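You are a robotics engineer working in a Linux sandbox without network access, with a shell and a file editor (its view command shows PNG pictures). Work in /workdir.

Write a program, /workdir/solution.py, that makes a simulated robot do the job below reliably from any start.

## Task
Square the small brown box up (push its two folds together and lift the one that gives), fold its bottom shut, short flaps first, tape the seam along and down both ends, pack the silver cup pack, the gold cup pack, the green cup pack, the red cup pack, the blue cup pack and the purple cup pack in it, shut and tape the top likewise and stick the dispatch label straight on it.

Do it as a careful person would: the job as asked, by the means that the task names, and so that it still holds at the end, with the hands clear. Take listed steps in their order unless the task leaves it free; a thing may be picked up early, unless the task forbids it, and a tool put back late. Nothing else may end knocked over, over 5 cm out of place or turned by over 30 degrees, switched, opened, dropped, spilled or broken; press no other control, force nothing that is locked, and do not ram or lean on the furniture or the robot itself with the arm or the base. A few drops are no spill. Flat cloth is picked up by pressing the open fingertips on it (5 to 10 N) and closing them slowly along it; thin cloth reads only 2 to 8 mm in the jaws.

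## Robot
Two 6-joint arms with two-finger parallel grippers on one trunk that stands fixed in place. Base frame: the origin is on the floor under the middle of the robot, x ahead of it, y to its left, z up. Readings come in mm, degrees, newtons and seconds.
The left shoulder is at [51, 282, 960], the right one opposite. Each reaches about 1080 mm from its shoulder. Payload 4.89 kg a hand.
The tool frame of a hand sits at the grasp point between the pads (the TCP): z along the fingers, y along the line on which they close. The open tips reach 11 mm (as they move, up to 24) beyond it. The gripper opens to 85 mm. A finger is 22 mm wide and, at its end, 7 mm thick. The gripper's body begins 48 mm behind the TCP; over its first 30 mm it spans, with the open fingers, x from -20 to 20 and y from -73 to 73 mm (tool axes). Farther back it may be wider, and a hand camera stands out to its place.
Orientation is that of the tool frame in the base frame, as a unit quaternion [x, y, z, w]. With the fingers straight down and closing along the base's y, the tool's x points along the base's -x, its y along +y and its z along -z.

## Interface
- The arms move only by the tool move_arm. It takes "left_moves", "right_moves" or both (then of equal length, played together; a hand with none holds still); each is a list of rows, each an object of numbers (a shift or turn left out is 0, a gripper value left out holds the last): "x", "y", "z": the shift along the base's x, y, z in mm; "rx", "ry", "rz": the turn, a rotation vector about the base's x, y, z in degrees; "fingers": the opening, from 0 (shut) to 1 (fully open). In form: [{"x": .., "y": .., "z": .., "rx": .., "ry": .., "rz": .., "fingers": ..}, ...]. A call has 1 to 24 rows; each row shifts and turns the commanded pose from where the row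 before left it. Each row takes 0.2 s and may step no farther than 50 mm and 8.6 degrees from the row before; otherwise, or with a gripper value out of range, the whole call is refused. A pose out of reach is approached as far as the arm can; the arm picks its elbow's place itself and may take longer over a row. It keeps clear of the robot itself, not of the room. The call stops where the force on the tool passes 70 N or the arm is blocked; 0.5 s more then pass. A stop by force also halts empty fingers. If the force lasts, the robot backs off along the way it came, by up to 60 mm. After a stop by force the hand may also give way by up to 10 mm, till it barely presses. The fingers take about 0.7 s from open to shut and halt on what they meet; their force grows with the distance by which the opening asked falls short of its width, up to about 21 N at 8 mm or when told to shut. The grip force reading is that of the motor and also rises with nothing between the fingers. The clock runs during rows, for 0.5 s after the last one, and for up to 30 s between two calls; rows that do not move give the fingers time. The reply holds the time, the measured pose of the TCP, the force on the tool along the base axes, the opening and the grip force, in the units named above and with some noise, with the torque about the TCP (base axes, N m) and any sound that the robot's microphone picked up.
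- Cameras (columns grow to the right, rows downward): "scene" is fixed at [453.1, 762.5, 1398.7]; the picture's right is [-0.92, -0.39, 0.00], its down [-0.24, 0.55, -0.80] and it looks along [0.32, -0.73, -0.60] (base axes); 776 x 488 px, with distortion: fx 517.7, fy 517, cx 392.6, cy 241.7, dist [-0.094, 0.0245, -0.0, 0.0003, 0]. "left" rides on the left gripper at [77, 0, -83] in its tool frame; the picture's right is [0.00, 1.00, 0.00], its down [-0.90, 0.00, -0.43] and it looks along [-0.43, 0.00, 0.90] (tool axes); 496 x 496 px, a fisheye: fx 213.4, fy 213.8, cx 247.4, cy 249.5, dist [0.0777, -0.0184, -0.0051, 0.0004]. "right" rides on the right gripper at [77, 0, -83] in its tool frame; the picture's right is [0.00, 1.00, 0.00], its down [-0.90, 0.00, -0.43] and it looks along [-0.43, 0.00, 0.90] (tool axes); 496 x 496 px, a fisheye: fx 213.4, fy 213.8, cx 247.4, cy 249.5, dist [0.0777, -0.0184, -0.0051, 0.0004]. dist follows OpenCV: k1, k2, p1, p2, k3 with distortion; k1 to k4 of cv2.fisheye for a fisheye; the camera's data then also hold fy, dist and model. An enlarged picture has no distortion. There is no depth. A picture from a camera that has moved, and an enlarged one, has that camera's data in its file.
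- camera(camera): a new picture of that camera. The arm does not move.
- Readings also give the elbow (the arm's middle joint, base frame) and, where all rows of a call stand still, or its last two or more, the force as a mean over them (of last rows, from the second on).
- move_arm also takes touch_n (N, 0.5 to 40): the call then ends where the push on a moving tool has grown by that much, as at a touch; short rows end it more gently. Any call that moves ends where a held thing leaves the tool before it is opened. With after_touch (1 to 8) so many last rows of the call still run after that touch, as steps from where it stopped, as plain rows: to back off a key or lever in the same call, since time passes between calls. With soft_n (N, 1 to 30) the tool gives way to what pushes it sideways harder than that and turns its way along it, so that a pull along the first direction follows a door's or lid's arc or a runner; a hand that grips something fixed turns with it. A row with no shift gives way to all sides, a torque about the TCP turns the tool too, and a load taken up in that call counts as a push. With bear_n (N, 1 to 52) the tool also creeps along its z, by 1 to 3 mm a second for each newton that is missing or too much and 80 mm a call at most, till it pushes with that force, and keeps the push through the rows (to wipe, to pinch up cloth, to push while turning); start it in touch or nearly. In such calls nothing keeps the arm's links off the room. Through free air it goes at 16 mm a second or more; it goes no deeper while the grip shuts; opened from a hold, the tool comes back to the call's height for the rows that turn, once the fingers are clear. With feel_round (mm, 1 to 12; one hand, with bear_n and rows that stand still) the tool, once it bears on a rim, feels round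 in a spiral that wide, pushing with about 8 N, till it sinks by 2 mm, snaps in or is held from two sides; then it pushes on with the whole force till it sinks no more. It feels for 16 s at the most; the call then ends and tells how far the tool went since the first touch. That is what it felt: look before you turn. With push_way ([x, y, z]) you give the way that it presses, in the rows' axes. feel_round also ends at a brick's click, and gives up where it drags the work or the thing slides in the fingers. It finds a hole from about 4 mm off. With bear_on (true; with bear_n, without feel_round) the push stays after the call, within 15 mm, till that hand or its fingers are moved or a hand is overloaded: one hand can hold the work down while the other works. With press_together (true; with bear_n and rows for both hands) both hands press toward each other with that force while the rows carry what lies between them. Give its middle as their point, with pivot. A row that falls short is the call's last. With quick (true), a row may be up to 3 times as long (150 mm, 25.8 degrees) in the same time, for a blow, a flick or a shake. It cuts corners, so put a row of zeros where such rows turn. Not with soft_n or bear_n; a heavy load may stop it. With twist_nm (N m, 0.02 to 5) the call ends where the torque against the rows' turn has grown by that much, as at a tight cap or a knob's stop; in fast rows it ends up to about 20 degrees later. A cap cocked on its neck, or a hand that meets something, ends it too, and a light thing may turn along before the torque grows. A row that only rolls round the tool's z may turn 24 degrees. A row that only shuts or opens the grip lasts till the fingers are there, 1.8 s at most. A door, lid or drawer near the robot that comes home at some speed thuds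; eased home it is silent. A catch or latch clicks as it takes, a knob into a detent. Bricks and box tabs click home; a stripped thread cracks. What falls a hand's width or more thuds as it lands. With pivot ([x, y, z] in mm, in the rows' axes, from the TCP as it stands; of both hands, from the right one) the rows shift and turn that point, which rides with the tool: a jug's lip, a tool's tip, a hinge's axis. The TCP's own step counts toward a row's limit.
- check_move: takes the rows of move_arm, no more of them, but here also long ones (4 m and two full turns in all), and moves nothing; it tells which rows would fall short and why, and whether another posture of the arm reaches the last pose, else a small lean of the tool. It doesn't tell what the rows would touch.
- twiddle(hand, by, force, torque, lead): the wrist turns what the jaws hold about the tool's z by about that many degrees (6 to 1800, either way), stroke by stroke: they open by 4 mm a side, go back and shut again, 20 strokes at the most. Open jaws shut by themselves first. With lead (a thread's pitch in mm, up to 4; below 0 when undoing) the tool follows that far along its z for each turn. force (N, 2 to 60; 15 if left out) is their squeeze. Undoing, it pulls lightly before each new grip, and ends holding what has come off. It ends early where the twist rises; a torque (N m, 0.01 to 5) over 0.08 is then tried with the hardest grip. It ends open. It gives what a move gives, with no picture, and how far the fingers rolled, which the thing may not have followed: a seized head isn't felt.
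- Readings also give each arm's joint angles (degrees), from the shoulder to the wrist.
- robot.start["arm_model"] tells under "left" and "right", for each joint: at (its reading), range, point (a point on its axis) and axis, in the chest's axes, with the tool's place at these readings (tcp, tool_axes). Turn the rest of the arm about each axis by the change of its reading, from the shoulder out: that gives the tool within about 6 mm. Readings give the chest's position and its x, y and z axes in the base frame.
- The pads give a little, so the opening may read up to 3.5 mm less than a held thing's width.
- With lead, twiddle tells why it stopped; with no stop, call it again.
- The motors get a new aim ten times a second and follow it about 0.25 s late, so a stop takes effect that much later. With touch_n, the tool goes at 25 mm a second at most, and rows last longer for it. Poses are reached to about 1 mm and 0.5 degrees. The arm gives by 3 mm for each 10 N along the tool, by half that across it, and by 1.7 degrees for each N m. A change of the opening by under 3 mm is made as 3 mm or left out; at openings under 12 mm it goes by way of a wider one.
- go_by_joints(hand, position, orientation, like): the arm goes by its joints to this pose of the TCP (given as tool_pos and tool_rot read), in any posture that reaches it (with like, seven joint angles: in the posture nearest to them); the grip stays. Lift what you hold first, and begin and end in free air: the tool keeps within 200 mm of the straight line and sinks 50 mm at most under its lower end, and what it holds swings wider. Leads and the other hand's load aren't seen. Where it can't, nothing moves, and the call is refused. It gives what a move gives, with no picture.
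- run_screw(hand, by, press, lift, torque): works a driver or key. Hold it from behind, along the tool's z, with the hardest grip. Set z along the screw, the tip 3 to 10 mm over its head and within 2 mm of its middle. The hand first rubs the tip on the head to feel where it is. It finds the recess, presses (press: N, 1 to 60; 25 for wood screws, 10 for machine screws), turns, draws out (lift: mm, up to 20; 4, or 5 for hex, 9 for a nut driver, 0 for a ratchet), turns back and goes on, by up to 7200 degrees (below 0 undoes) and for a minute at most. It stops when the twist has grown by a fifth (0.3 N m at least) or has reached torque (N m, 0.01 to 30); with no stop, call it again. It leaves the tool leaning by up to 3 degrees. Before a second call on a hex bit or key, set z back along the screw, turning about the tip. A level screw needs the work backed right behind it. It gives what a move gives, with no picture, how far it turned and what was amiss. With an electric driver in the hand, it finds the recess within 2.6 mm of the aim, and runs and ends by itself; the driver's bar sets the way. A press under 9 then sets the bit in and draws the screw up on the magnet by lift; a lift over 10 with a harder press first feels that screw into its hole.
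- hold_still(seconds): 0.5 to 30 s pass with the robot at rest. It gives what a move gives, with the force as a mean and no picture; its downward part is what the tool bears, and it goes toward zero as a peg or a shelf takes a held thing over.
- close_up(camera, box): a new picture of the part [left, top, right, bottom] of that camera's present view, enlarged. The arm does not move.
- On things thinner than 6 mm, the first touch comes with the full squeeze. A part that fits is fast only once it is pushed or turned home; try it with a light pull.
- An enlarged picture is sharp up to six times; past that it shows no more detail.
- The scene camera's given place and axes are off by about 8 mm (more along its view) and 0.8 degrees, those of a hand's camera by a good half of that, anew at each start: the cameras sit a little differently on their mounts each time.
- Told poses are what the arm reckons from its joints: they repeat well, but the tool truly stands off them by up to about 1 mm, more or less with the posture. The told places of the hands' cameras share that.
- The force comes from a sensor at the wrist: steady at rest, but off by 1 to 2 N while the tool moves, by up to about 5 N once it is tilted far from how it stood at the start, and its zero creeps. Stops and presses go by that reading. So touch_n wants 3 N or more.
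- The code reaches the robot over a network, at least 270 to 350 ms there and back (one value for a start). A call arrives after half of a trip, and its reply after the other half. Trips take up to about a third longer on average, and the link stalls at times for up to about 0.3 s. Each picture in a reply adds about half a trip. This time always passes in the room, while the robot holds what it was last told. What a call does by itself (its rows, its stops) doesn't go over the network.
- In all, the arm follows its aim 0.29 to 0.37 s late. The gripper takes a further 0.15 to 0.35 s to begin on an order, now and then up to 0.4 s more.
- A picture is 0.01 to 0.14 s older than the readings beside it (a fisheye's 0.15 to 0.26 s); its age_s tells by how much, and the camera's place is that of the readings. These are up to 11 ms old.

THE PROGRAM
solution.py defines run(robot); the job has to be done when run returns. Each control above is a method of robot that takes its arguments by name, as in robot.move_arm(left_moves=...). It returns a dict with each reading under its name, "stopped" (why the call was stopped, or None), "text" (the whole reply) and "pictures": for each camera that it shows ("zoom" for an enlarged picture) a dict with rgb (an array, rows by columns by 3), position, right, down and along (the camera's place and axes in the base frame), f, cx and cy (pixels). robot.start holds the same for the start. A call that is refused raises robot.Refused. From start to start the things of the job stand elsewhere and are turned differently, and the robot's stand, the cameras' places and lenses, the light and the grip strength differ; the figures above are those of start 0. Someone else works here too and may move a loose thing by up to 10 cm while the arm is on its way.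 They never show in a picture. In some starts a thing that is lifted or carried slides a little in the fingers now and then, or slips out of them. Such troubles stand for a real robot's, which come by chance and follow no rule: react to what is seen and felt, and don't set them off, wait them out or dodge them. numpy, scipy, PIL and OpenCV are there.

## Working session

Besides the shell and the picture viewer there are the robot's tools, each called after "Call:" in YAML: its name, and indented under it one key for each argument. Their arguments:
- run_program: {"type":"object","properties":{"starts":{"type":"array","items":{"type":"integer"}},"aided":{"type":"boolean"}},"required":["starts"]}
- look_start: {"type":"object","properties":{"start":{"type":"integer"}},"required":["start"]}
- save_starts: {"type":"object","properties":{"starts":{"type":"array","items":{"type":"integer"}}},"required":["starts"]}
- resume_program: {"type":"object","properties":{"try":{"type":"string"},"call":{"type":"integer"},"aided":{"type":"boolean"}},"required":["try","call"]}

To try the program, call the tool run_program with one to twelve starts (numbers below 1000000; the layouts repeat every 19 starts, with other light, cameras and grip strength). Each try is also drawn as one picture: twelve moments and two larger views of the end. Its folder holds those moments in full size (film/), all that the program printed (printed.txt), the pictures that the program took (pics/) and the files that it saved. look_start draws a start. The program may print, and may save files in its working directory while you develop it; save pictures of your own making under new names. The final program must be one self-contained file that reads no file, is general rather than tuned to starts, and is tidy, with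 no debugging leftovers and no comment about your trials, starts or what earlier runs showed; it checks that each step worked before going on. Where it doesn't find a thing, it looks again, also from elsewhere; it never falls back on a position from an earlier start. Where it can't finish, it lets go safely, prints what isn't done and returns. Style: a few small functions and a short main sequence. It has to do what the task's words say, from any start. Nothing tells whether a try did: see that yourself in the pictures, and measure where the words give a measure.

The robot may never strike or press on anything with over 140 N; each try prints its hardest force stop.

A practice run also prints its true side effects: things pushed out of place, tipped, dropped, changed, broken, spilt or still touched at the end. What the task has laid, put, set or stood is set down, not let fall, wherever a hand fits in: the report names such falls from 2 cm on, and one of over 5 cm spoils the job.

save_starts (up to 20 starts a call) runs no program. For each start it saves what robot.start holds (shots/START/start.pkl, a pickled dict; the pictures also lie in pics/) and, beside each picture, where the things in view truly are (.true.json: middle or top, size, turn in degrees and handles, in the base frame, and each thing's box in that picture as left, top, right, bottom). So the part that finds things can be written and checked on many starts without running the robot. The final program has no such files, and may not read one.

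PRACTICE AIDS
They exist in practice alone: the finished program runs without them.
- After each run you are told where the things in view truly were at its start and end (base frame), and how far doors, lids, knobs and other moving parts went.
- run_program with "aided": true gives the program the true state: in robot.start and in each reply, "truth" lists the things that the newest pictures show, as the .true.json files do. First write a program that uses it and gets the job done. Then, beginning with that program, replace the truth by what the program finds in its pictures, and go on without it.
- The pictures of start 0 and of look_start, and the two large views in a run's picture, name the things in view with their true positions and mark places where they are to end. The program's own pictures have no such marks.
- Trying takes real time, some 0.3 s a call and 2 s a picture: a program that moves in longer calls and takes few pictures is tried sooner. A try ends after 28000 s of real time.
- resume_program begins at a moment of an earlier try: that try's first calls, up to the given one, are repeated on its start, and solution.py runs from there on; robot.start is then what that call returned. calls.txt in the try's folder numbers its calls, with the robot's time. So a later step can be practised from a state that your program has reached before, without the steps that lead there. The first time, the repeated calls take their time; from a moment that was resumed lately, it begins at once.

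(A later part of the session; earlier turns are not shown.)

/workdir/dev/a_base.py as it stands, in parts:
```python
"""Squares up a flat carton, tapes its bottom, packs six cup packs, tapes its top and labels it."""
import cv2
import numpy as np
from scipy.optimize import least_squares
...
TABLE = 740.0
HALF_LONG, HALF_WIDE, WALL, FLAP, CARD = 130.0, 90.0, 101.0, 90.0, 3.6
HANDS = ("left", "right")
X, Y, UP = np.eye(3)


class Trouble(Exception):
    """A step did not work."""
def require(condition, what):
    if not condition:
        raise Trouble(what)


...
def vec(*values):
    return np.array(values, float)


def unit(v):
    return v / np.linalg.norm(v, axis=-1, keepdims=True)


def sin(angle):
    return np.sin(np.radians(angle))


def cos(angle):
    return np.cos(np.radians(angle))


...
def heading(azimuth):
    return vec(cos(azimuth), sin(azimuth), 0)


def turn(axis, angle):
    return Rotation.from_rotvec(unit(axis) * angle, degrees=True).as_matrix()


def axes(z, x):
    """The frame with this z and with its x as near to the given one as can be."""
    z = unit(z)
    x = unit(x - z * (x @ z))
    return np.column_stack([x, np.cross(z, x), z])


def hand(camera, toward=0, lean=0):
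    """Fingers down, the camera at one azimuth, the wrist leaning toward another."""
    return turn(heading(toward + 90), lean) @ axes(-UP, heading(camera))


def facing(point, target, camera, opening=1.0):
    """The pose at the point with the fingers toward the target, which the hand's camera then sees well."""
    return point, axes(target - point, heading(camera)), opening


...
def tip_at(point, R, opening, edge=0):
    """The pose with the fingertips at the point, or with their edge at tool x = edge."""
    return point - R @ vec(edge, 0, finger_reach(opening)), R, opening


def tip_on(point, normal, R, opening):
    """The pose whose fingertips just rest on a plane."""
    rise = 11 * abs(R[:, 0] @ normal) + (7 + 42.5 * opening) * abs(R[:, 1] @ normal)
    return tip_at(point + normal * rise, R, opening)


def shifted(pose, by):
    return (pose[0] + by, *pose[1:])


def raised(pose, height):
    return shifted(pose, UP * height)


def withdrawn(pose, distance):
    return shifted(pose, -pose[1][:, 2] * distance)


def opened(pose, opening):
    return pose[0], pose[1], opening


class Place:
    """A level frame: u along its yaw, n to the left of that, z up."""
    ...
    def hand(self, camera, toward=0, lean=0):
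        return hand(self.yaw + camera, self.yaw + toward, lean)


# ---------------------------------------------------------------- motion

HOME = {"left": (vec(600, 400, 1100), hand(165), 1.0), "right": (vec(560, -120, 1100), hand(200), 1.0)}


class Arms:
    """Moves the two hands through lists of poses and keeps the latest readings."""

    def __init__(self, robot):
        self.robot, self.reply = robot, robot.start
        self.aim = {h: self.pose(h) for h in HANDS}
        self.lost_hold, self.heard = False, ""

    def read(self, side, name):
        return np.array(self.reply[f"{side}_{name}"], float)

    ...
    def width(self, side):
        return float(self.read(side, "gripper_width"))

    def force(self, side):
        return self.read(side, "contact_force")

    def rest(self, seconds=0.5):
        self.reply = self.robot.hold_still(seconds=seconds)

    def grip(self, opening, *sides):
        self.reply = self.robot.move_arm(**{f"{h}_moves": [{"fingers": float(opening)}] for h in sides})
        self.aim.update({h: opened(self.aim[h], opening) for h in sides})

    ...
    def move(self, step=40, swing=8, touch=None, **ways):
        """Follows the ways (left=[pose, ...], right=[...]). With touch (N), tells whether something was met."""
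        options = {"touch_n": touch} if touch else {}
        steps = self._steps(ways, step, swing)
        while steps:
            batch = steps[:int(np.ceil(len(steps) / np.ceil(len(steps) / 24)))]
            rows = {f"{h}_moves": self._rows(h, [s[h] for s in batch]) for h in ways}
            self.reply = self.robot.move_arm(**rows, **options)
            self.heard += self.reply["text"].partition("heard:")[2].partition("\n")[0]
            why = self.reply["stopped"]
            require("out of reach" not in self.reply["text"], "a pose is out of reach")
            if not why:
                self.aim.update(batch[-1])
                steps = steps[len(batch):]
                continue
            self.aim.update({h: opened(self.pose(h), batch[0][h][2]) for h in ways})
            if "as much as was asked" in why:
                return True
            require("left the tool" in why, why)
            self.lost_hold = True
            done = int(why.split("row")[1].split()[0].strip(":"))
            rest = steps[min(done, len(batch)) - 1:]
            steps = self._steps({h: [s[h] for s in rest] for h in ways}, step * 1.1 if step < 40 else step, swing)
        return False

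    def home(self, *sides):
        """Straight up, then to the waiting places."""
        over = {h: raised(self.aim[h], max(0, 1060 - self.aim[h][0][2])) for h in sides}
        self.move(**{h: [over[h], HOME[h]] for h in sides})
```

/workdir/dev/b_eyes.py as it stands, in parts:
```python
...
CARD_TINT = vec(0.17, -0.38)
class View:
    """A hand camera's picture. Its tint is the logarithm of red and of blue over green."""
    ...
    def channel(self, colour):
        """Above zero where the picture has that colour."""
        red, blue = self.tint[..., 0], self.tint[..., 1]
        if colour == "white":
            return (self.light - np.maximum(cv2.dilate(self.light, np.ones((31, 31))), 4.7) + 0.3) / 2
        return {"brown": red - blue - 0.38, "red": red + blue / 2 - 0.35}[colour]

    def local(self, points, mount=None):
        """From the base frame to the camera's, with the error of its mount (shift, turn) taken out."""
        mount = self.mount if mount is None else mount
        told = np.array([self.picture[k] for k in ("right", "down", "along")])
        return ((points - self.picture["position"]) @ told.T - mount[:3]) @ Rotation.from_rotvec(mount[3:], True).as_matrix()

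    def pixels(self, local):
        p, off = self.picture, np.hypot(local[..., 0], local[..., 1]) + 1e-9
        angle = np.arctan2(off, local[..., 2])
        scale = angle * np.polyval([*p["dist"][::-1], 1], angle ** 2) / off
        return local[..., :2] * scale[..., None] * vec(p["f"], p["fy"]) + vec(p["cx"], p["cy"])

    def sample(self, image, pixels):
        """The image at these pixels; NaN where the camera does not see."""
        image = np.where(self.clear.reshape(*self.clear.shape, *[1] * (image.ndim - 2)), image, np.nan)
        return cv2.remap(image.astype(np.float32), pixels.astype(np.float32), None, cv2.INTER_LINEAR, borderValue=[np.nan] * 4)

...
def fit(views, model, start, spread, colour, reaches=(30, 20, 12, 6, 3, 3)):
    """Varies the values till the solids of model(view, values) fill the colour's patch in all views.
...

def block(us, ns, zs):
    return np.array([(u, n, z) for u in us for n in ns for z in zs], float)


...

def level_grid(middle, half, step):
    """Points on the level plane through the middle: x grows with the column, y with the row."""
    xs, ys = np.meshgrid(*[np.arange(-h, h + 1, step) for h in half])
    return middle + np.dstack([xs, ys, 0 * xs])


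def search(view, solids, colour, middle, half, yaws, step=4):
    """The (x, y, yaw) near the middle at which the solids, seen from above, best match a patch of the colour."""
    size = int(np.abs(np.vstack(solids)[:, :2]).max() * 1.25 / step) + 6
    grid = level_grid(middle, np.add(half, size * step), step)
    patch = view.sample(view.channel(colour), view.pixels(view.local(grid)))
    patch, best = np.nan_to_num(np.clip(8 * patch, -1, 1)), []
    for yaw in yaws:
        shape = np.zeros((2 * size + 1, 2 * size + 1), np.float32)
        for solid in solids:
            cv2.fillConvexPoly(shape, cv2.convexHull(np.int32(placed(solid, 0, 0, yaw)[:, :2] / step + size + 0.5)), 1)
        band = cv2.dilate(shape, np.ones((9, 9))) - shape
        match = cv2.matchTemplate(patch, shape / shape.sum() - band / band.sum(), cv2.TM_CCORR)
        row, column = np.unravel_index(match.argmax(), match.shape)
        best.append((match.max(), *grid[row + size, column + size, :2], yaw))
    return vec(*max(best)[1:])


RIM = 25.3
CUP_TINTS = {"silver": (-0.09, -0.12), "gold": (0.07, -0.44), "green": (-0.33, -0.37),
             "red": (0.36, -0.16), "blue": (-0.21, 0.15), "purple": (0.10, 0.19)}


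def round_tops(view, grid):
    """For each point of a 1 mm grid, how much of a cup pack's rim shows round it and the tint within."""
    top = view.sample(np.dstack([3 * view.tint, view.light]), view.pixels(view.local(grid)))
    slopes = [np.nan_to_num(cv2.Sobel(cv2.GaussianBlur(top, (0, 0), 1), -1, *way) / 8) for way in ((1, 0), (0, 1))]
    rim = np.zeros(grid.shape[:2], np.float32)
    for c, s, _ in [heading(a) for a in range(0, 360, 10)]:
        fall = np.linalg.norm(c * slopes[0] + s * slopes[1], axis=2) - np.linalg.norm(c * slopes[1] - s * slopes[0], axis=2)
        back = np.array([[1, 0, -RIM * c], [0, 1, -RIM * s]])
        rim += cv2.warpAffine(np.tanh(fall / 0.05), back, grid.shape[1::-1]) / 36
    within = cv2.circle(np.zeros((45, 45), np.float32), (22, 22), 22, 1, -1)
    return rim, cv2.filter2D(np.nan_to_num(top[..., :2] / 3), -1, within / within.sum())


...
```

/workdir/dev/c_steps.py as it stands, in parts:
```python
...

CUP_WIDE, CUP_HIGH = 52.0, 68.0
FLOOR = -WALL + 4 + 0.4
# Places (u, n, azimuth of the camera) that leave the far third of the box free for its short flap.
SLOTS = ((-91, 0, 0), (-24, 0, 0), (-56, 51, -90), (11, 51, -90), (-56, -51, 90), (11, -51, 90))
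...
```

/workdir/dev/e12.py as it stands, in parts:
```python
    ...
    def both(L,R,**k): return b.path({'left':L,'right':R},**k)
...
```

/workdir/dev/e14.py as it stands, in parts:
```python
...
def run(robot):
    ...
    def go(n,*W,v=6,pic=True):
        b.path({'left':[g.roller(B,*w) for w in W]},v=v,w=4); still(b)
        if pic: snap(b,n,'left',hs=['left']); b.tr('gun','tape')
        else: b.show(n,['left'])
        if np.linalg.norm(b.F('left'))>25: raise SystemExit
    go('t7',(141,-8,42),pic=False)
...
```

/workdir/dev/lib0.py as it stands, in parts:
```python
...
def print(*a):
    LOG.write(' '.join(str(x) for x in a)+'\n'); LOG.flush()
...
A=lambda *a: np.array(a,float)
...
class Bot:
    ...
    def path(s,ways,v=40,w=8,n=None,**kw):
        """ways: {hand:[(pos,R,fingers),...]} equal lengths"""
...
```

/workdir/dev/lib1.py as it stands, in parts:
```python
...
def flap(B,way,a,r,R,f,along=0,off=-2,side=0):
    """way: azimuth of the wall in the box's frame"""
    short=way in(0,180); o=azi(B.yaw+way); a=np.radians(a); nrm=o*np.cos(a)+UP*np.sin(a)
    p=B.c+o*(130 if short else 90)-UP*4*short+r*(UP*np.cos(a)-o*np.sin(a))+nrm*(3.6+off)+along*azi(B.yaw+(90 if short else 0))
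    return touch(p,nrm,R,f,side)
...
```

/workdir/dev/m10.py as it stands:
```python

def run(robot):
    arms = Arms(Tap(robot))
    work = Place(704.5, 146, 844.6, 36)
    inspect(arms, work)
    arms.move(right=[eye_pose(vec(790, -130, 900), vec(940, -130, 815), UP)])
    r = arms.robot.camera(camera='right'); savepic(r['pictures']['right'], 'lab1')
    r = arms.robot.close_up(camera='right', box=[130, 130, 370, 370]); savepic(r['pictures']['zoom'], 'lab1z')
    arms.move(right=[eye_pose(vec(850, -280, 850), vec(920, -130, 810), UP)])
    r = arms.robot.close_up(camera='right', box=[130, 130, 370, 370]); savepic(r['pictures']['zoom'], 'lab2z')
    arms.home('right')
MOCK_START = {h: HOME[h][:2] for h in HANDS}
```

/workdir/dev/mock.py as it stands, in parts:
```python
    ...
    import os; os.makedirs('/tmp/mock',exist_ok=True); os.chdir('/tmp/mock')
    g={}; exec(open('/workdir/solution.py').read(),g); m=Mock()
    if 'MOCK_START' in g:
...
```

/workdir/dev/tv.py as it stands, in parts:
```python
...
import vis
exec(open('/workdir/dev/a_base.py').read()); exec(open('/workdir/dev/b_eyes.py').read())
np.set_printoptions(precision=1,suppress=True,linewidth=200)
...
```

View /tmp/m.png

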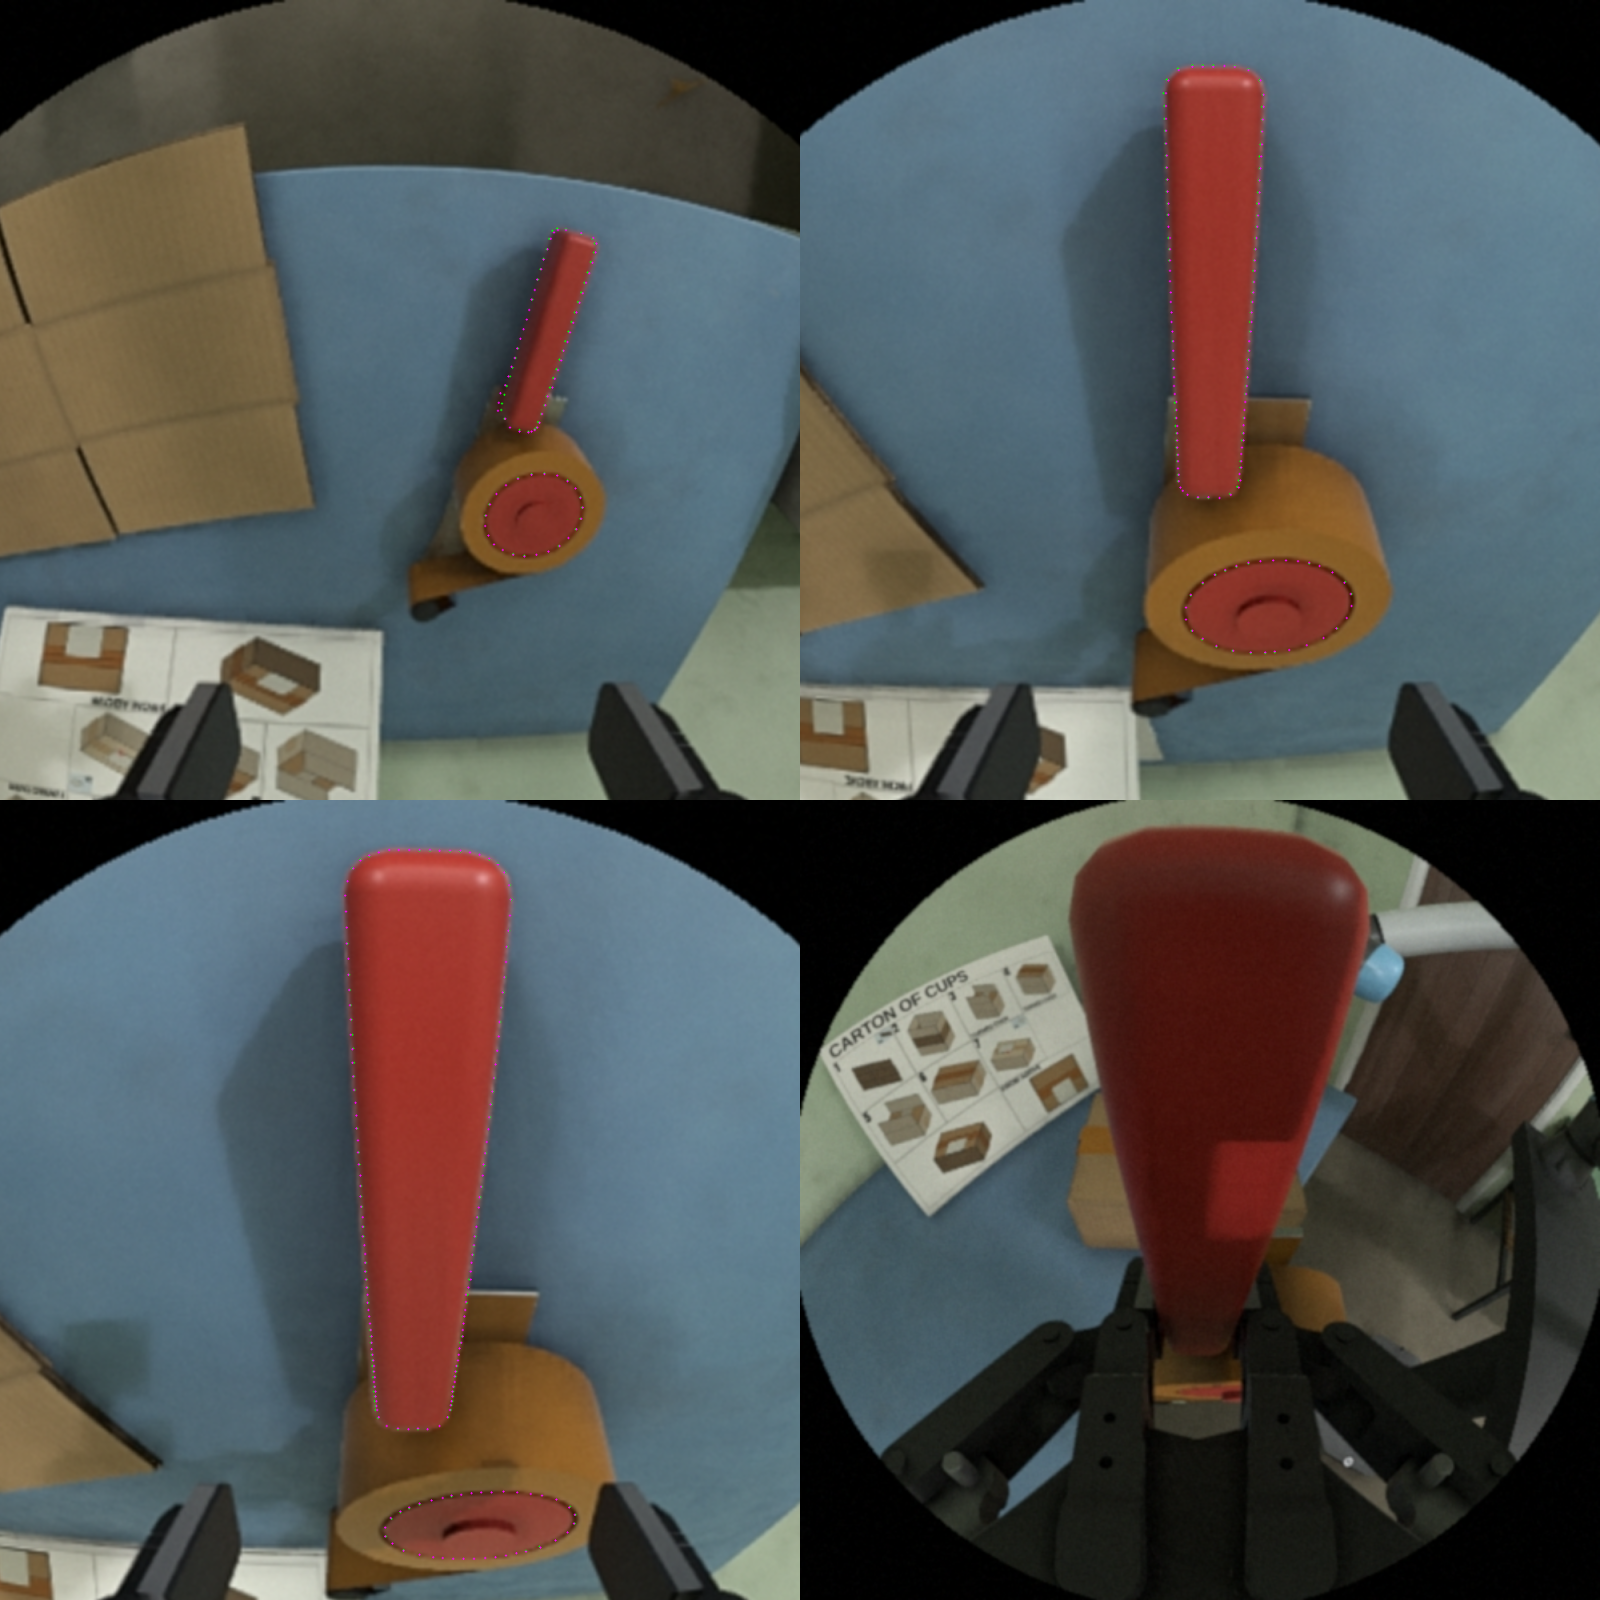

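```bash
cd /workdir/dev; cat m11.py; sed -n '/def run/,$p' m12.py; head -20 ../runs/036_start38/calls.txt; ls ../runs/036_start38/pics | head; cat kin.py | head -40; grep -n "set_by_flaps\|turn_over\|stand_up\|Place(" m[2-9].py m10.py | head -50
```

```text
def pinch(point, yaw, pitch, opening, side=1):
    R = axes(heading(yaw) * cos(pitch) - UP * sin(pitch), side * heading(yaw + 90))
    return tip_at(point, R, opening)

def zoom(arms, name, cam='left', box=(170, 170, 330, 330)):
    r = arms.robot.close_up(camera=cam, box=list(box)); savepic(r['pictures']['zoom'], name)
    T = {t['name']: t for t in r.get('truth', []) or []}
    t = T.get('dispatch label', {}); log('   ', name, t.get('centre'), t.get('yaw'), t.get('tilt'), t.get('size'))

def run(robot):
    arms = Arms(Tap(robot))
    box = Place(704.5, 146, 844.6, 36)
    lab = Place(940, -130, 815, 0)
    arms.move(left=[eye_pose(vec(820, 110, 990), vec(900, -130, 815), UP)])
    P = 20
    arms.move(right=[pinch(lab.at(-120, 0, 100), 0, P, 0.35, -1), pinch(lab.at(-80, 0, 10), 0, P, 0.35, -1)])
    arms.move(right=[pinch(lab.at(-40, 0, -3), 0, P, 0.35, -1)], step=8)
    zoom(arms, 'l0'); snap(arms, 'l0', 'right')
    arms.grip(0, 'right'); note(arms, 'shut', ['right'])
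    zoom(arms, 'l1')
    arms.move(right=[pinch(lab.at(-40, 0, 7), 0, P, 0, -1)], step=3); note(arms, 'up10', ['right'])
    zoom(arms, 'l2')
    arms.move(right=[pinch(lab.at(-45, 0, 30), 0, P, 0, -1)], step=5); note(arms, 'up30', ['right'])
    zoom(arms, 'l3')
    arms.move(right=[pinch(lab.at(-100, 0, 60), 0, P, 0, -1)], step=8); note(arms, 'back', ['right'])
    zoom(arms, 'l4', box=(130, 130, 370, 370)); snap(arms, 'l4', 'right')
    arms.move(right=[pinch(lab.at(-180, 0, 90), 0, P, 0, -1)], step=15); note(arms, 'back', ['right'])
    snap(arms, 'l5', 'right', 'left', keys=['label'])
MOCK_START = {h: HOME[h][:2] for h in HANDS}
def run(robot):
    arms = Arms(Tap(robot))
    box = Place(704.5, 146, 844.6 + CARD, 36)
    N = 40
    def hold(u, h, pitch, opening=0):
        return pinch(box.at(u, N, h), box.yaw, pitch, opening, -1)
    arms.move(left=[eye_pose(box.at(0, 260, 110), box.at(-10, N, 10), UP)])
    arms.move(right=[raised(opened(arms.aim['right'], 0), 60), hold(-25, 100, 20)], step=25, swing=5)
    arms.move(right=[hold(-25, 65, 20)], step=8); B=(150, 150, 350, 350)
    zoom(arms, 'l0', box=B)
    arms.move(right=[hold(-27, 50, 20)], step=3); note(arms, 'a', ['right'])
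    zoom(arms, 'l1', box=B)
    arms.move(right=[hold(-35, 34, 26)], step=3); note(arms, 'b', ['right'])
    zoom(arms, 'l2', box=B)
    arms.move(right=[hold(-39, 20, 32)], step=3); note(arms, 'c', ['right'])
    zoom(arms, 'l3', box=B)
    arms.move(right=[hold(-40, 13, 36)], step=3); note(arms, 'd', ['right'])
    zoom(arms, 'l4', box=B); snap(arms, 'l4', 'right')
MOCK_START = {'left': eye_pose(vec(820, 110, 990), vec(900, -130, 815), UP)[:2], 'right': pinch(vec(760, -130, 905), 0, 20, 0, -1)[:2]}
1 3.9 s move_arm
2 4.3 s camera
3 5.1 s camera
4 8.8 s move_arm
5 9.2 s camera
6 15.2 s move_arm
7 15.6 s camera
8 20.4 s move_arm
9 20.8 s camera
10 21.5 s camera
11 25.4 s move_arm
12 25.7 s camera
13 26.5 s camera
14 32.7 s move_arm
15 33.1 s camera
16 33.9 s camera
17 40.7 s move_arm
18 41.0 s camera
19 43.8 s move_arm
20 44.1 s camera
000_left.json
000_left.png
000_right.json
000_right.png
000_scene.json
000_scene.png
002_left.json
002_left.png
003_right.json
003_right.png
import numpy as np,pickle
from scipy.spatial.transform import Rotation as Rot
M=pickle.load(open('/workdir/shots/0/start.pkl','rb'))['arm_model']
IDX=[0,1,3,4,5,6]
def rv(a,t):
    K=np.array([[0,-a[2],a[1]],[a[2],0,-a[0]],[-a[1],a[0],0]]); return np.eye(3)+np.sin(t)*K+(1-np.cos(t))*K@K
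class Arm:
    def __init__(s,h):
        m=M[h]; s.h=h
        s.at=np.array(m['at'])[IDX]; s.P=np.array(m['point'])[IDX]+[0,0,960]; s.Ax=np.array(m['axis'])[IDX]; s.Ax/=np.linalg.norm(s.Ax,axis=1)[:,None]
        s.rng=np.array(m['range'])[IDX]; s.tcp=np.array(m['tcp'])+[0,0,960]; s.R0=Rot.from_matrix(np.array(m['tool_axes']).T).as_matrix()
    def fk(s,q):
        R=np.eye(3);t=np.zeros(3);P=[];Ax=[]
        for i in range(6):
            P.append(R@s.P[i]+t);Ax.append(R@s.Ax[i])
            r=rv(s.Ax[i],np.radians(q[i]-s.at[i])); t=t+R@(s.P[i]-r@s.P[i]); R=R@r
        return R@s.tcp+t,R@s.R0,np.array(P),np.array(Ax)
    def ik(s,p,R,q0,it=60,clip=True):
        q=np.array(q0,float)
        for _ in range(it):
            pp,RR,P,Ax=s.fk(q)
            e=np.r_[(p-pp)/300,Rot.from_matrix(R@RR.T).as_rotvec()]
            if np.linalg.norm(e)<1e-4: break
            J=np.r_[np.cross(Ax,pp-P).T/300,Ax.T]
            d=np.linalg.solve(J.T@J+1e-4*np.eye(6),J.T@e); d*=min(1,0.3/np.abs(d).max())
            q+=np.degrees(d)
            if clip: q=np.clip(q,s.rng[:,0],s.rng[:,1])
        return q,np.linalg.norm(e)*300
    def allik(s,p,R,n=40):
        rs=np.random.RandomState(0); out=[]
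        for _ in range(n):
            q,e=s.ik(p,R,rs.uniform(s.rng[:,0],s.rng[:,1]))
            if e<1 and not any(np.abs(q-o).max()<2 for o in out): out.append(q)
        return out
ARM={h:Arm(h) for h in('left','right')}
if __name__=='__main__':
    np.set_printoptions(precision=1,suppress=True)
    print(ARM['left'].fk([-25.3,9.3,87.9,97.1,89.8,-25.3])[:3])
    print(ARM['right'].fk([1,54.9,25.2,80.1,90,1])[:3])
m2.py:5:    box = Place(705, 150, 932, 36)
m3.py:5:    work = Place(705, 150, 932, 36)
m3.py:13:    held = take_gun(arms, Place(694, 541, 769, -10))
m4.py:11:MOCK_START={'left':roller_at(Place(705,150,932,36),GRASP,-175,-55,110)[:2],'right':([731,92,960],hand(-89,-89,35))}
m4.py:15:    work = Place(705, 150, 932, 36); gun = Place(694, 541, 769, -10)
m5.py:6:    box = Place(700, YW - 20, TABLE + CARD + WALL, 0)
m5.py:7:    turn_over(arms, Place(705, YW, 932, 37), box)
m5.py:11:        t = T['small brown box inside']; box = Place(*t['top'][:2], box.origin[2], wrap(t['yaw'], 180))
m6.py:5:    box = Place(701.5, 128, 844.6, -1)
m7.py:4:    box = Place(701.5, 128, 844.6, -1)
m7.py:6:    work = Place(705, 150, 844.6, 36)
m7.py:8:    set_by_flaps(arms, box, work, 90)
m8.py:4:    work = Place(704, 146, 844.6, 36)
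m8.py:5:    gun = Place(694, 541, 769, -11)
m9.py:4:    box = Place(704.5, 146, 844.6, 36)
m9.py:5:    gun = Place(694, 541, 769, -11)
m10.py:4:    work = Place(704.5, 146, 844.6, 36)
```

```bash
cd /workdir/dev; cat m1.py; echo ---; cat m2.py; echo ---; cat m5.py; echo ---; cat m7.py; cat m8.py; sed -n 1,200p ../runs/030_start20/log.txt | cut -c1-170; cat ../runs/036_start38/pics/002_left.json
```

```text
YW = 150
def run(robot):
    arms = Arms(robot)
    flat = Place(764.5, 200, TABLE, 90)
    goal = Place(715, 215, TABLE, 90)
    slide_flat_box(arms, flat, goal)
    T = snap(arms, 'a', 'left', 'right')
    if T:
        b = T['small brown box']; yaw = b['yaw'] + 180
        goal = Place(*(vec(*b['centre'][:2], TABLE) - 90 * heading(yaw)), yaw)
    square_up(arms, goal)
    T = snap(arms, 'b', 'scene', 'left')
    lying = Place(*goal.at(90 - 107.5), goal.yaw); lw = 57.5
    if T:
        b = T['small brown box']; lying = Place(*b['centre'][:2], TABLE, b['yaw'] + 180); lw = T['small brown box left wall']['now']
    box = Place(705, YW, 932, 70)
    stand_up(arms, lying, lw, box)
    snap(arms, 'c', 'scene', 'left')
    work = Place(705, YW, 932, 36)
    set_by_flaps(arms, box, work)
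    snap(arms, 'd', 'scene', 'left')
    fold_short_flaps(arms, work)
    snap(arms, 'e', 'scene', 'left')
    fold_long_flaps(arms, work)
    snap(arms, 'f', 'scene', 'left', 'right')
    arms.home('left')
    hold_seam(arms, work)
    snap(arms, 'g', 'scene', 'left')
    held = take_gun(arms, Place(694, 541, 769, -10))
    tape_seam(arms, work, held)
    snap(arms, 'h', 'scene', 'left', 'right', keys=['gun'])
---


def run(robot):
    arms = Arms(robot)
    box = Place(705, 150, 932, 36)
    def sweep(angles, step=8):
        arms.move(left=[far_flap(box, a) for a in angles], right=[near_flap(box, a) for a in angles], step=step)
    outside = {"left": far_flap(box, 0, 15), "right": near_flap(box, 0, 15)}
    arms.move(**{h: [raised(outside[h], 45), outside[h]] for h in HANDS})
    sweep(range(0, 106, 15)); snap(arms, 'a105', 'left'); note(arms, '')
    for dwell in (0, 4, 20):
        sweep([60, 75, 90, 105])
        if dwell: arms.rest(dwell); note(arms, 'dwell')
        sweep([90, 75, 60, 40], 15); snap(arms, 'r%d' % dwell, 'left')
    arms.rest(10); snap(arms, 'later', 'left')
    for dwell in (0, 5):
        sweep([*range(60, 151, 15), 160])
        if dwell: arms.rest(dwell); note(arms, 'dwell'); snap(arms, 'max', 'left')
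        sweep([145, 130, 110, 90, 70], 15); snap(arms, 's%d' % dwell, 'left')
    arms.rest(10); snap(arms, 'later2', 'left')
---

YW=150
def run(robot):
    arms = Arms(Tap(robot))
    arms.home('left', 'right')
    box = Place(700, YW - 20, TABLE + CARD + WALL, 0)
    turn_over(arms, Place(705, YW, 932, 37), box)
    arms.home('left', 'right')
    T = snap(arms, 'a', 'scene', 'left', 'right')
    if T:
        t = T['small brown box inside']; box = Place(*t['top'][:2], box.origin[2], wrap(t['yaw'], 180))
    cups = [(615, -101), (734, -74), (830, -95), (652, -217), (813, -228), (910, -250)]
    for i, (c, slot) in enumerate(zip(cups, SLOTS)):
        pack_cup(arms, c, 180 if i in (0, 3) else 270 if i < 3 else 200, box, slot)
        snap(arms, 'p%d' % i, 'right')
---

def run(robot):
    arms = Arms(Tap(robot))
    box = Place(701.5, 128, 844.6, -1)
    pack_cup(arms, (727, -205), 200, box, SLOTS[3])
    work = Place(705, 150, 844.6, 36)
    arms.home('right')
    set_by_flaps(arms, box, work, 90)
    snap(arms, 'a', 'scene', 'left', 'right', keys=['cup'])
    shut_over_goods(arms, work)
    snap(arms, 'b', 'scene', 'left', 'right')
MOCK_START = {h: HOME[h][:2] for h in HANDS}

def run(robot):
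    arms = Arms(Tap(robot))
    work = Place(704, 146, 844.6, 36)
    gun = Place(694, 541, 769, -11)
    arms.home('left')
    hold_seam(arms, work)
    snap(arms, 'a', 'scene', 'left')
    held = take_gun(arms, gun)
    tape_seam(arms, work, held)
    snap(arms, 'b', 'scene', 'left', 'right', keys=['gun'])
    put_gun_back(arms, gun, held)
    arms.home('left', 'right')
    snap(arms, 'c', 'scene', 'left', 'right', keys=['gun', 'label', 'tape'])
MOCK_START = {h: HOME[h][:2] for h in HANDS}
def feel_mock(arms, side, free, guess, force, give):
    arms.move(**{side: [free, guess]}); return 0
import os
if os.getcwd() == '/tmp/mock': feel = feel_mock; require = lambda *a: None
roll [-170  -55  110] t=674 | l e[ 1.  -0.5 -0.2] F[1.5,-0.7,-2.9] w22.0
   feel -3.0 1.5
   ! move_arm 681.1 heard: rip
   feel 1.0 4.7
   feel 4.9 6.6
   ! move_arm 689.9 heard: snap, rip, rip
roll [-135.1   18.   110. ] t=691 | l e[ 1.  -0.4 -0.6] F[1.3,-1.0,-3.8] w22.0
   feel -3.0 1.1
   ! move_arm 698.2 heard: rip
   feel 1.0 7.4
   ! move_arm 701.7 heard: rip
roll [-100.    8.  105.] t=703 | l e[ 0.6 -0.6  0.5] F[0.8,-1.0,2.8] w22.0
   ! move_arm 704.8 stopped in row 3 (right hand): the held thing left the tool; the commanded pose is now the
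   ! move_arm 715.5 heard: rip, rip, rip
   ! move_arm 720.1 heard: rip, rip, rip
roll [120.   8.  42.] t=721 | l e[-0.7 -1.3  0.6] F[3.2,-0.3,1.0] w22.3
roll [150   2  35] t=727 | l e[ 0.3 -1.  -0.3] F[3.2,-0.9,-3.6] w22.0
   ! move_arm 731.2 heard: rip
   feel -3.0 5.3
   feel -0.2 7.1
   ! move_arm 737.6 heard: rip, snap, rip
roll [135.2 -58.   35. ] t=739 | l e[1.8 2.1 0.9] F[9.2,3.1,-2.8] w22.3
   ! move_arm 743.4 heard: snap
roll [136.2 -58.   50. ] t=745 | l e[2.3 2.8 1.7] F[9.5,3.8,-2.3] w22.3
roll [185  40  70] t=750 | l e[ 1.1 -0.8  0.6] F[2.7,-0.8,-3.8] w22.3
roll [ 20   0  85 260] t=755 | l e[ 2.3 -1.   1.4] F[1.9,-1.4,-4.0] w22.3
   b bbf=90.0 btf=90.3 bw=91.3 ftf=90.2 ltf=90.0 lw=88.7 rtf=92.5 rw=88.7 | in None None | front [650.0, 220.0, 792.0] 36.0 90
    T red tape gun {'centre': [540.0, 344.0, 993.0], 'size': [307.0, 125.0, 58.0], 'yaw': -154.0, 'tilt': 89, 'handles': [[559.0, 356.0, 1086.0]]}
gun down t=770 | l e[ 2.1 -1.   1.9] F[-1.0,-0.4,-3.9] w22.0 | r e[ 0.5 -0.4  5. ] F[-5.0,-4.3,12.6] w0.0
   c btf=90.2 bw=91.3 fbf=90.0 ftf=90.1 ltf=90.0 lw=88.7 rtf=92.5 rw=88.7 | in None None | front [650.0, 220.0, 792.0] 36.0 90
    T dispatch label {'centre': [940.0, -130.0, 815.0], 'size': [91.0, 114.0, 0.0], 'yaw': -90.0, 'tilt': 0}
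    T red tape gun {'centre': [793.0, 538.0, 769.0], 'size': [307.0, 125.0, 58.0], 'yaw': -13.0, 'tilt': 0, 'handles': [[698.0, 541.0, 769.0]]}
{"position": [590.6, 556.9, 1093.7], "right": [0.0033, 0.9996, 0.0289], "down": [0.7219, -0.0224, 0.6916], "along": [0.692, 0.0186, -0.7216], "f": 213.4, "cx": 247.4, "cy": 249.5, "fy": 213.8, "dist": [0.0777, -0.0184, -0.0051, 0.0004], "model": "fisheye", "age_s": 0.202}
```

```bash
cd /workdir/dev; mkdir -p old; mv e*.py m[0-9]*.py lib?.py scan_gun.py t[1-5].py col.py old/ 2>/dev/null; cp a_base.py b_aid.py c_steps.py old/
python3 - <<'EOF'
s=open('a_base.py').read()
s=s.replace('''HANDS = ("left", "right")
''','''CUP_WIDE, CUP_HIGH = 52.0, 68.0
HANDS = ("left", "right")
''')
s=s.replace('''def facing(point''','''def spare_reach(side, point):
    """How much farther out than the point that arm's wrist can stand."""
    return 860 - np.linalg.norm(point[:2] - ARM_FOOT[side])


def reaching(side, point, camera):
    """Fingers down, the wrist leaning toward the arm's foot where the point is far from it."""
    dx, dy = ARM_FOOT[side] - point[:2]
    return hand(camera, np.degrees(np.arctan2(dy, dx)), np.clip(-spare_reach(side, point) / 4, 0, 30))


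def facing(point''')
s=s.replace('''X, Y, UP = np.eye(3)
''','''ARM_FOOT = {"left": np.array([60, 420]), "right": np.array([60, -420])}
X, Y, UP = np.eye(3)
''')
s=s.replace('''        return hand(self.yaw + camera, self.yaw + toward, lean)
''','''        return hand(self.yaw + camera, self.yaw + toward, lean)

    def toward(self, other, share):
        return Place(*(self.origin + share * (other.origin - self.origin)), self.yaw + share * (other.yaw - self.yaw))

    def near(self, other, distance, angle):
        return np.linalg.norm((self.origin - other.origin)[:2]) < distance and abs(self.yaw - other.yaw) < angle

    def discs(self, spots):
        """From (u, n, radius) to (x, y, radius)."""
        return np.array([(*self.at(u, n)[:2], radius) for u, n, radius in spots])

    def gap(self, half_u, half_n, discs):
        """The room between a rectangle round this place and the nearest of the discs."""
        out = abs((discs[:, :2] - self.origin[:2]) @ self.R[:2, :2]) - (half_u, half_n)
        return (np.linalg.norm(np.maximum(out, 0), axis=1) + np.minimum(out.max(1), 0) - discs[:, 2]).min(initial=999)
''')
s=s.replace('''HOME = {"left": (vec(600, 400, 1100), hand(165), 1.0), "right": (vec(560, -120, 1100), hand(200), 1.0)}
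''','''WORK_AREA = vec(705, 170, 860)
HOME = {"left": facing(vec(600, 400, 1100), WORK_AREA, 165), "right": facing(vec(570, -90, 1100), WORK_AREA, 200)}
''')
s=s.replace('''    """Moves the two hands through lists of poses and keeps the latest readings."""''','''    """Moves the two hands through lists of poses, keeps the latest readings and takes pictures."""''')
s=s.replace('''        self.lost_hold, self.heard = False, ""
''','''        self.lost_hold, self.heard = False, []
        self.mount = {h: np.zeros(6) for h in HANDS}
        self.cast = {h: np.zeros(2) for h in HANDS}
''')
s=s.replace('''            self.heard += self.reply["text"].partition("heard:")[2].partition("\\n")[0]
''','''            self.heard += re.findall(r"\\w+", self.reply["text"].partition("heard:")[2].partition("\\n")[0])
''')
s=s.replace('import cv2\n','import re\n\nimport cv2\n')
s=s.replace('''    def grip(self, opening''','''    def views(self, *sides):
        self.rest()
        return [View(self.robot.camera(camera=h)["pictures"][h], h, self.mount[h], self.cast[h]) for h in sides]

    def grip(self, opening''')
s=s.replace('''        """Straight up, then to the waiting places."""''','''        """Straight up, then to where the hands overlook the work."""''')
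open('a_base.py','w').write(s)

s=open('b_eyes.py').read()
i=s.index('def block(')
s=s[:i]+'''def level_grid(middle, half, step):
    """Points on the level plane through the middle: x grows with the column, y with the row."""
    xs, ys = np.meshgrid(*[np.arange(-h, h + 1, step) for h in half])
    return middle + np.dstack([xs, ys, 0 * xs])


def placed(solid, x, y, z, yaw):
    return solid @ turn(UP, yaw).T + vec(x, y, z)


def search(view, solids, colour, middle, half, yaws, step=4):
    """The (x, y, yaw) near the middle at which the solids, seen from above, best match a patch of the colour."""
    size = int(np.abs(np.vstack(solids)[:, :2]).max() * 1.25 / step) + 6
    grid = level_grid(middle + np.vstack(solids)[:, 2].max() * UP, np.add(half, size * step), step)
    patch = view.sample(view.channel(colour), view.pixels(view.local(grid)))
    patch, best = np.nan_to_num(np.clip(8 * patch, -1, 1)), []
    for yaw in yaws:
        shape = np.zeros((2 * size + 1, 2 * size + 1), np.float32)
        for solid in solids:
            cv2.fillConvexPoly(shape, cv2.convexHull(np.int32(placed(solid, 0, 0, 0, yaw)[:, :2] / step + size + 0.5)), 1)
        band = cv2.dilate(shape, np.ones((9, 9))) - shape
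        match = cv2.matchTemplate(patch, shape / shape.sum() - band / band.sum(), cv2.TM_CCORR)
        row, column = np.unravel_index(match.argmax(), match.shape)
        best.append((match.max(), *grid[row + size, column + size, :2], yaw))
    return max(best)[1:]


def locate(views, solids, colour, guess, half, swing):
    """The place of a thing that lies within half (x, y) and swing (yaw) of the guess, or None."""
    z = guess.origin[2]
    rough = search(views[0], solids, colour, guess.origin, half, guess.yaw + np.arange(-swing, swing + 1, 5))
    (x, y, yaw), share = fit(views, lambda v, q: [v.local(placed(s, q[0], q[1], z, q[2])) for s in solids],
                             rough, (50, 50, 20), colour, (12, 6, 3, 3))
    log("   locate", colour, vec(x, y, yaw), round(share, 2))  # dev
    return Place(x, y, z, yaw) if share > 0.6 else None


def block(us, ns, zs):
    return np.array([(u, n, z) for u in us for n in ns for z in zs], float)


def rounded_block(low, high, radius):
    insets = [(0, 1, 1), (1, 0, 1), (1, 1, 0), (0.3, 0.3, 1), (0.3, 1, 0.3), (1, 0.3, 0.3)]
    return np.vstack([block(*zip(low + radius * vec(*inset), high - radius * vec(*inset))) for inset in insets])


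FLAT_BOX = np.vstack([block([-218], [-141.5, 141.5], [0, 14]), block([218], [-141.5, 141.5], [0, 4])])
HANDLE = rounded_block(vec(-59, -10.7, -18), vec(72.5, 10.7, 15), 5)
HUB = np.array([vec(130.3, 26.8, 23) + 36.7 * heading(a) for a in range(0, 360, 15)])
LABEL = block([-59.5, 59.5], [-46.5, 46.5], [-2])


def lying_shape(wall_angle):
    bottom = block([-HALF_LONG - 2, HALF_LONG + 2], [-141, 141], [0])
    return np.vstack([bottom, bottom + vec(-180 * cos(wall_angle), 0, 180 * sin(wall_angle) + 2 * CARD)])


def standing_shape(height):
    return block([-HALF_LONG - 2, HALF_LONG + 2], [-HALF_WIDE - CARD, HALF_WIDE + CARD], [0, height])


def locate_box(views, shape, guess, size):
    """The place of the box with this shape near the guess, and the size that fits it, or (None, None)."""
    for shift in (0, 0), (70, 0), (-70, 0), (0, 70), (0, -70):
        start = (*(guess.origin[:2] + shift), guess.yaw, size)
        (x, y, yaw, seen), share = fit(views, lambda v, q: [v.local(placed(shape(q[3]), q[0], q[1], TABLE, q[2]))],
                                       start, (50, 50, 20, 30), "brown")
        log("   box", shape.__name__, vec(x, y, yaw, seen), round(share, 2))  # dev
        if share > 0.5:
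            return Place(x, y, guess.origin[2], yaw), seen
    return None, None


CUP_TINTS = {"silver": (-0.09, -0.12), "gold": (0.07, -0.44), "green": (-0.33, -0.37),
             "red": (0.36, -0.16), "blue": (-0.21, 0.15), "purple": (0.10, 0.19)}
RIM_HIGH, RIM_RADIUS = 63, 25


def round_tops(view, grid):
    """For each point of a 1 mm grid, how much of a cup pack's rim shows round it, and the tint within."""
    top = view.sample(np.dstack([3 * view.tint, view.light]), view.pixels(view.local(grid)))
    slopes = [np.nan_to_num(cv2.Sobel(cv2.GaussianBlur(top, (0, 0), 1), -1, *way) / 8) for way in ((1, 0), (0, 1))]
    rim = np.zeros(grid.shape[:2], np.float32)
    for c, s, _ in map(heading, range(0, 360, 10)):
        across, along = (np.linalg.norm(a * slopes[0] + b * slopes[1], axis=2) for a, b in ((c, s), (-s, c)))
        inward = np.array([[1, 0, -RIM_RADIUS * c], [0, 1, -RIM_RADIUS * s]])
        rim += cv2.warpAffine(np.tanh((across - along) / 0.05), inward, grid.shape[1::-1]) / 36
    within = cv2.circle(np.zeros((45, 45), np.float32), (22, 22), 22, 1, -1)
    return rim, cv2.filter2D(np.nan_to_num(top[..., :2] / 3), -1, within / within.sum())


def locate_cups(views, colours, middle, half):
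    """The feet of those upright cup packs that stand on the middle's level, within half (x, y) of it."""
    grid = level_grid(middle + RIM_HIGH * UP, np.add(half, 30), 1)
    tops, feet = [round_tops(view, grid) for view in views], {}
    for colour in colours:
        likely = np.max([rim - 3 * np.linalg.norm(tint - CUP_TINTS[colour], axis=2) for rim, tint in tops], 0)
        log("   cup", colour, grid[np.unravel_index(likely.argmax(), likely.shape)], round(likely.max(), 2))  # dev
        if likely.max() > 0.45:
            feet[colour] = grid[np.unravel_index(likely.argmax(), likely.shape)] - RIM_HIGH * UP
    return feet
'''
s=s.replace("Rotation.from_rotvec(mount[3:], True)","Rotation.from_rotvec(mount[3:], degrees=True)")
open('b_eyes.py','w').write(s)
EOF
cat > c_find.py <<'EOF'


# ---------------------------------------------------------------- finding the things

FLAT_AREA, GUN_AREA, LABEL_AREA = Place(750, 200, TABLE, 90), Place(720, 590, TABLE + 29, -10), Place(1000, -120, TABLE + 75, 0)
CUP_AREA = vec(790, -150, TABLE)
GUN_LOOKS = [facing(vec(*at), vec(790, 570, TABLE), camera)
             for *at, camera in ((690, 560, 1040, 180), (650, 660, 1080, 200), (720, 460, 1080, 150))]
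LABEL_LOOKS = [facing(vec(*at), LABEL_AREA.origin, camera)
               for *at, camera in ((830, -140, 1000, 180), (780, -220, 1040, 220), (780, -60, 1040, 160))]
CUP_LOOKS = [facing(vec(*at), vec(x, -150, TABLE), camera)
             for *at, x, camera in ((700, -160, 1030, 760, 200), (820, -170, 1020, 900, 180), (740, -200, 1030, 790, 270))]
FLAT_LOOKS = {side: [facing(vec(*at), FLAT_AREA.origin, camera) for *at, camera in looks] for side, looks in (
    ("left", ((740, 300, 1030, 90), (680, 260, 1030, 180), (760, 220, 1030, 270))),
    ("right", ((660, -20, 1020, 120), (620, 20, 1020, 210), (640, 80, 1020, 300))))}


def look_from(arms, side, poses):
    for pose in poses:
        arms.move(**{side: [pose]})
        yield arms.views(side)[0]


def calibrate(arms):
    """Sees the flat box from all round with each hand, and so learns how the cameras sit and how they tint."""
    for _ in range(3):
        arms.home(*HANDS)
        views = list(look_from(arms, "right", FLAT_LOOKS["right"]))
        arms.home("right")
        views += look_from(arms, "left", FLAT_LOOKS["left"])
        arms.home("left")
        rough = search(views[4], [FLAT_BOX], "brown", FLAT_AREA.origin, (170, 220), range(50, 131, 5))
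        found, share = fit(views, lambda v, q: [v.local(placed(FLAT_BOX, q[0], q[1], TABLE, q[2]),
                                                        q[3:9] if v.side == "left" else q[9:])],
                           (*rough, *[0] * 12), (100, 100, 30) + (4, 4, 4, 0.4, 0.4, 0.4) * 2, "brown")
        log("   calibrated", found, round(share, 2))  # dev
        if share > 0.75:
            break
    require(share > 0.75, "the flat box is not to be seen")
    card = level_grid(vec(*found[:2], TABLE + 8), (110, 110), 10)
    for side, mount, own in (("left", found[3:9], views[3:]), ("right", found[9:], views[:3])):
        arms.mount[side] = mount
        arms.cast[side] = np.nanmedian([v.sample(v.tint, v.pixels(v.local(card))) for v in own], (0, 1, 2)) - CARD_TINT


def find_thing(arms, side, looks, name, *how):
    for view in look_from(arms, side, looks):
        place = locate([view], *how)
        if place:
            return place
    raise Trouble(f"the {name} is not to be seen")


def find_flat_box(arms):
    return find_thing(arms, "left", [FLAT_LOOKS["left"][1], HOME["left"]], "flat box",
                      [FLAT_BOX], "brown", FLAT_AREA, (170, 220), 40)


def find_gun(arms):
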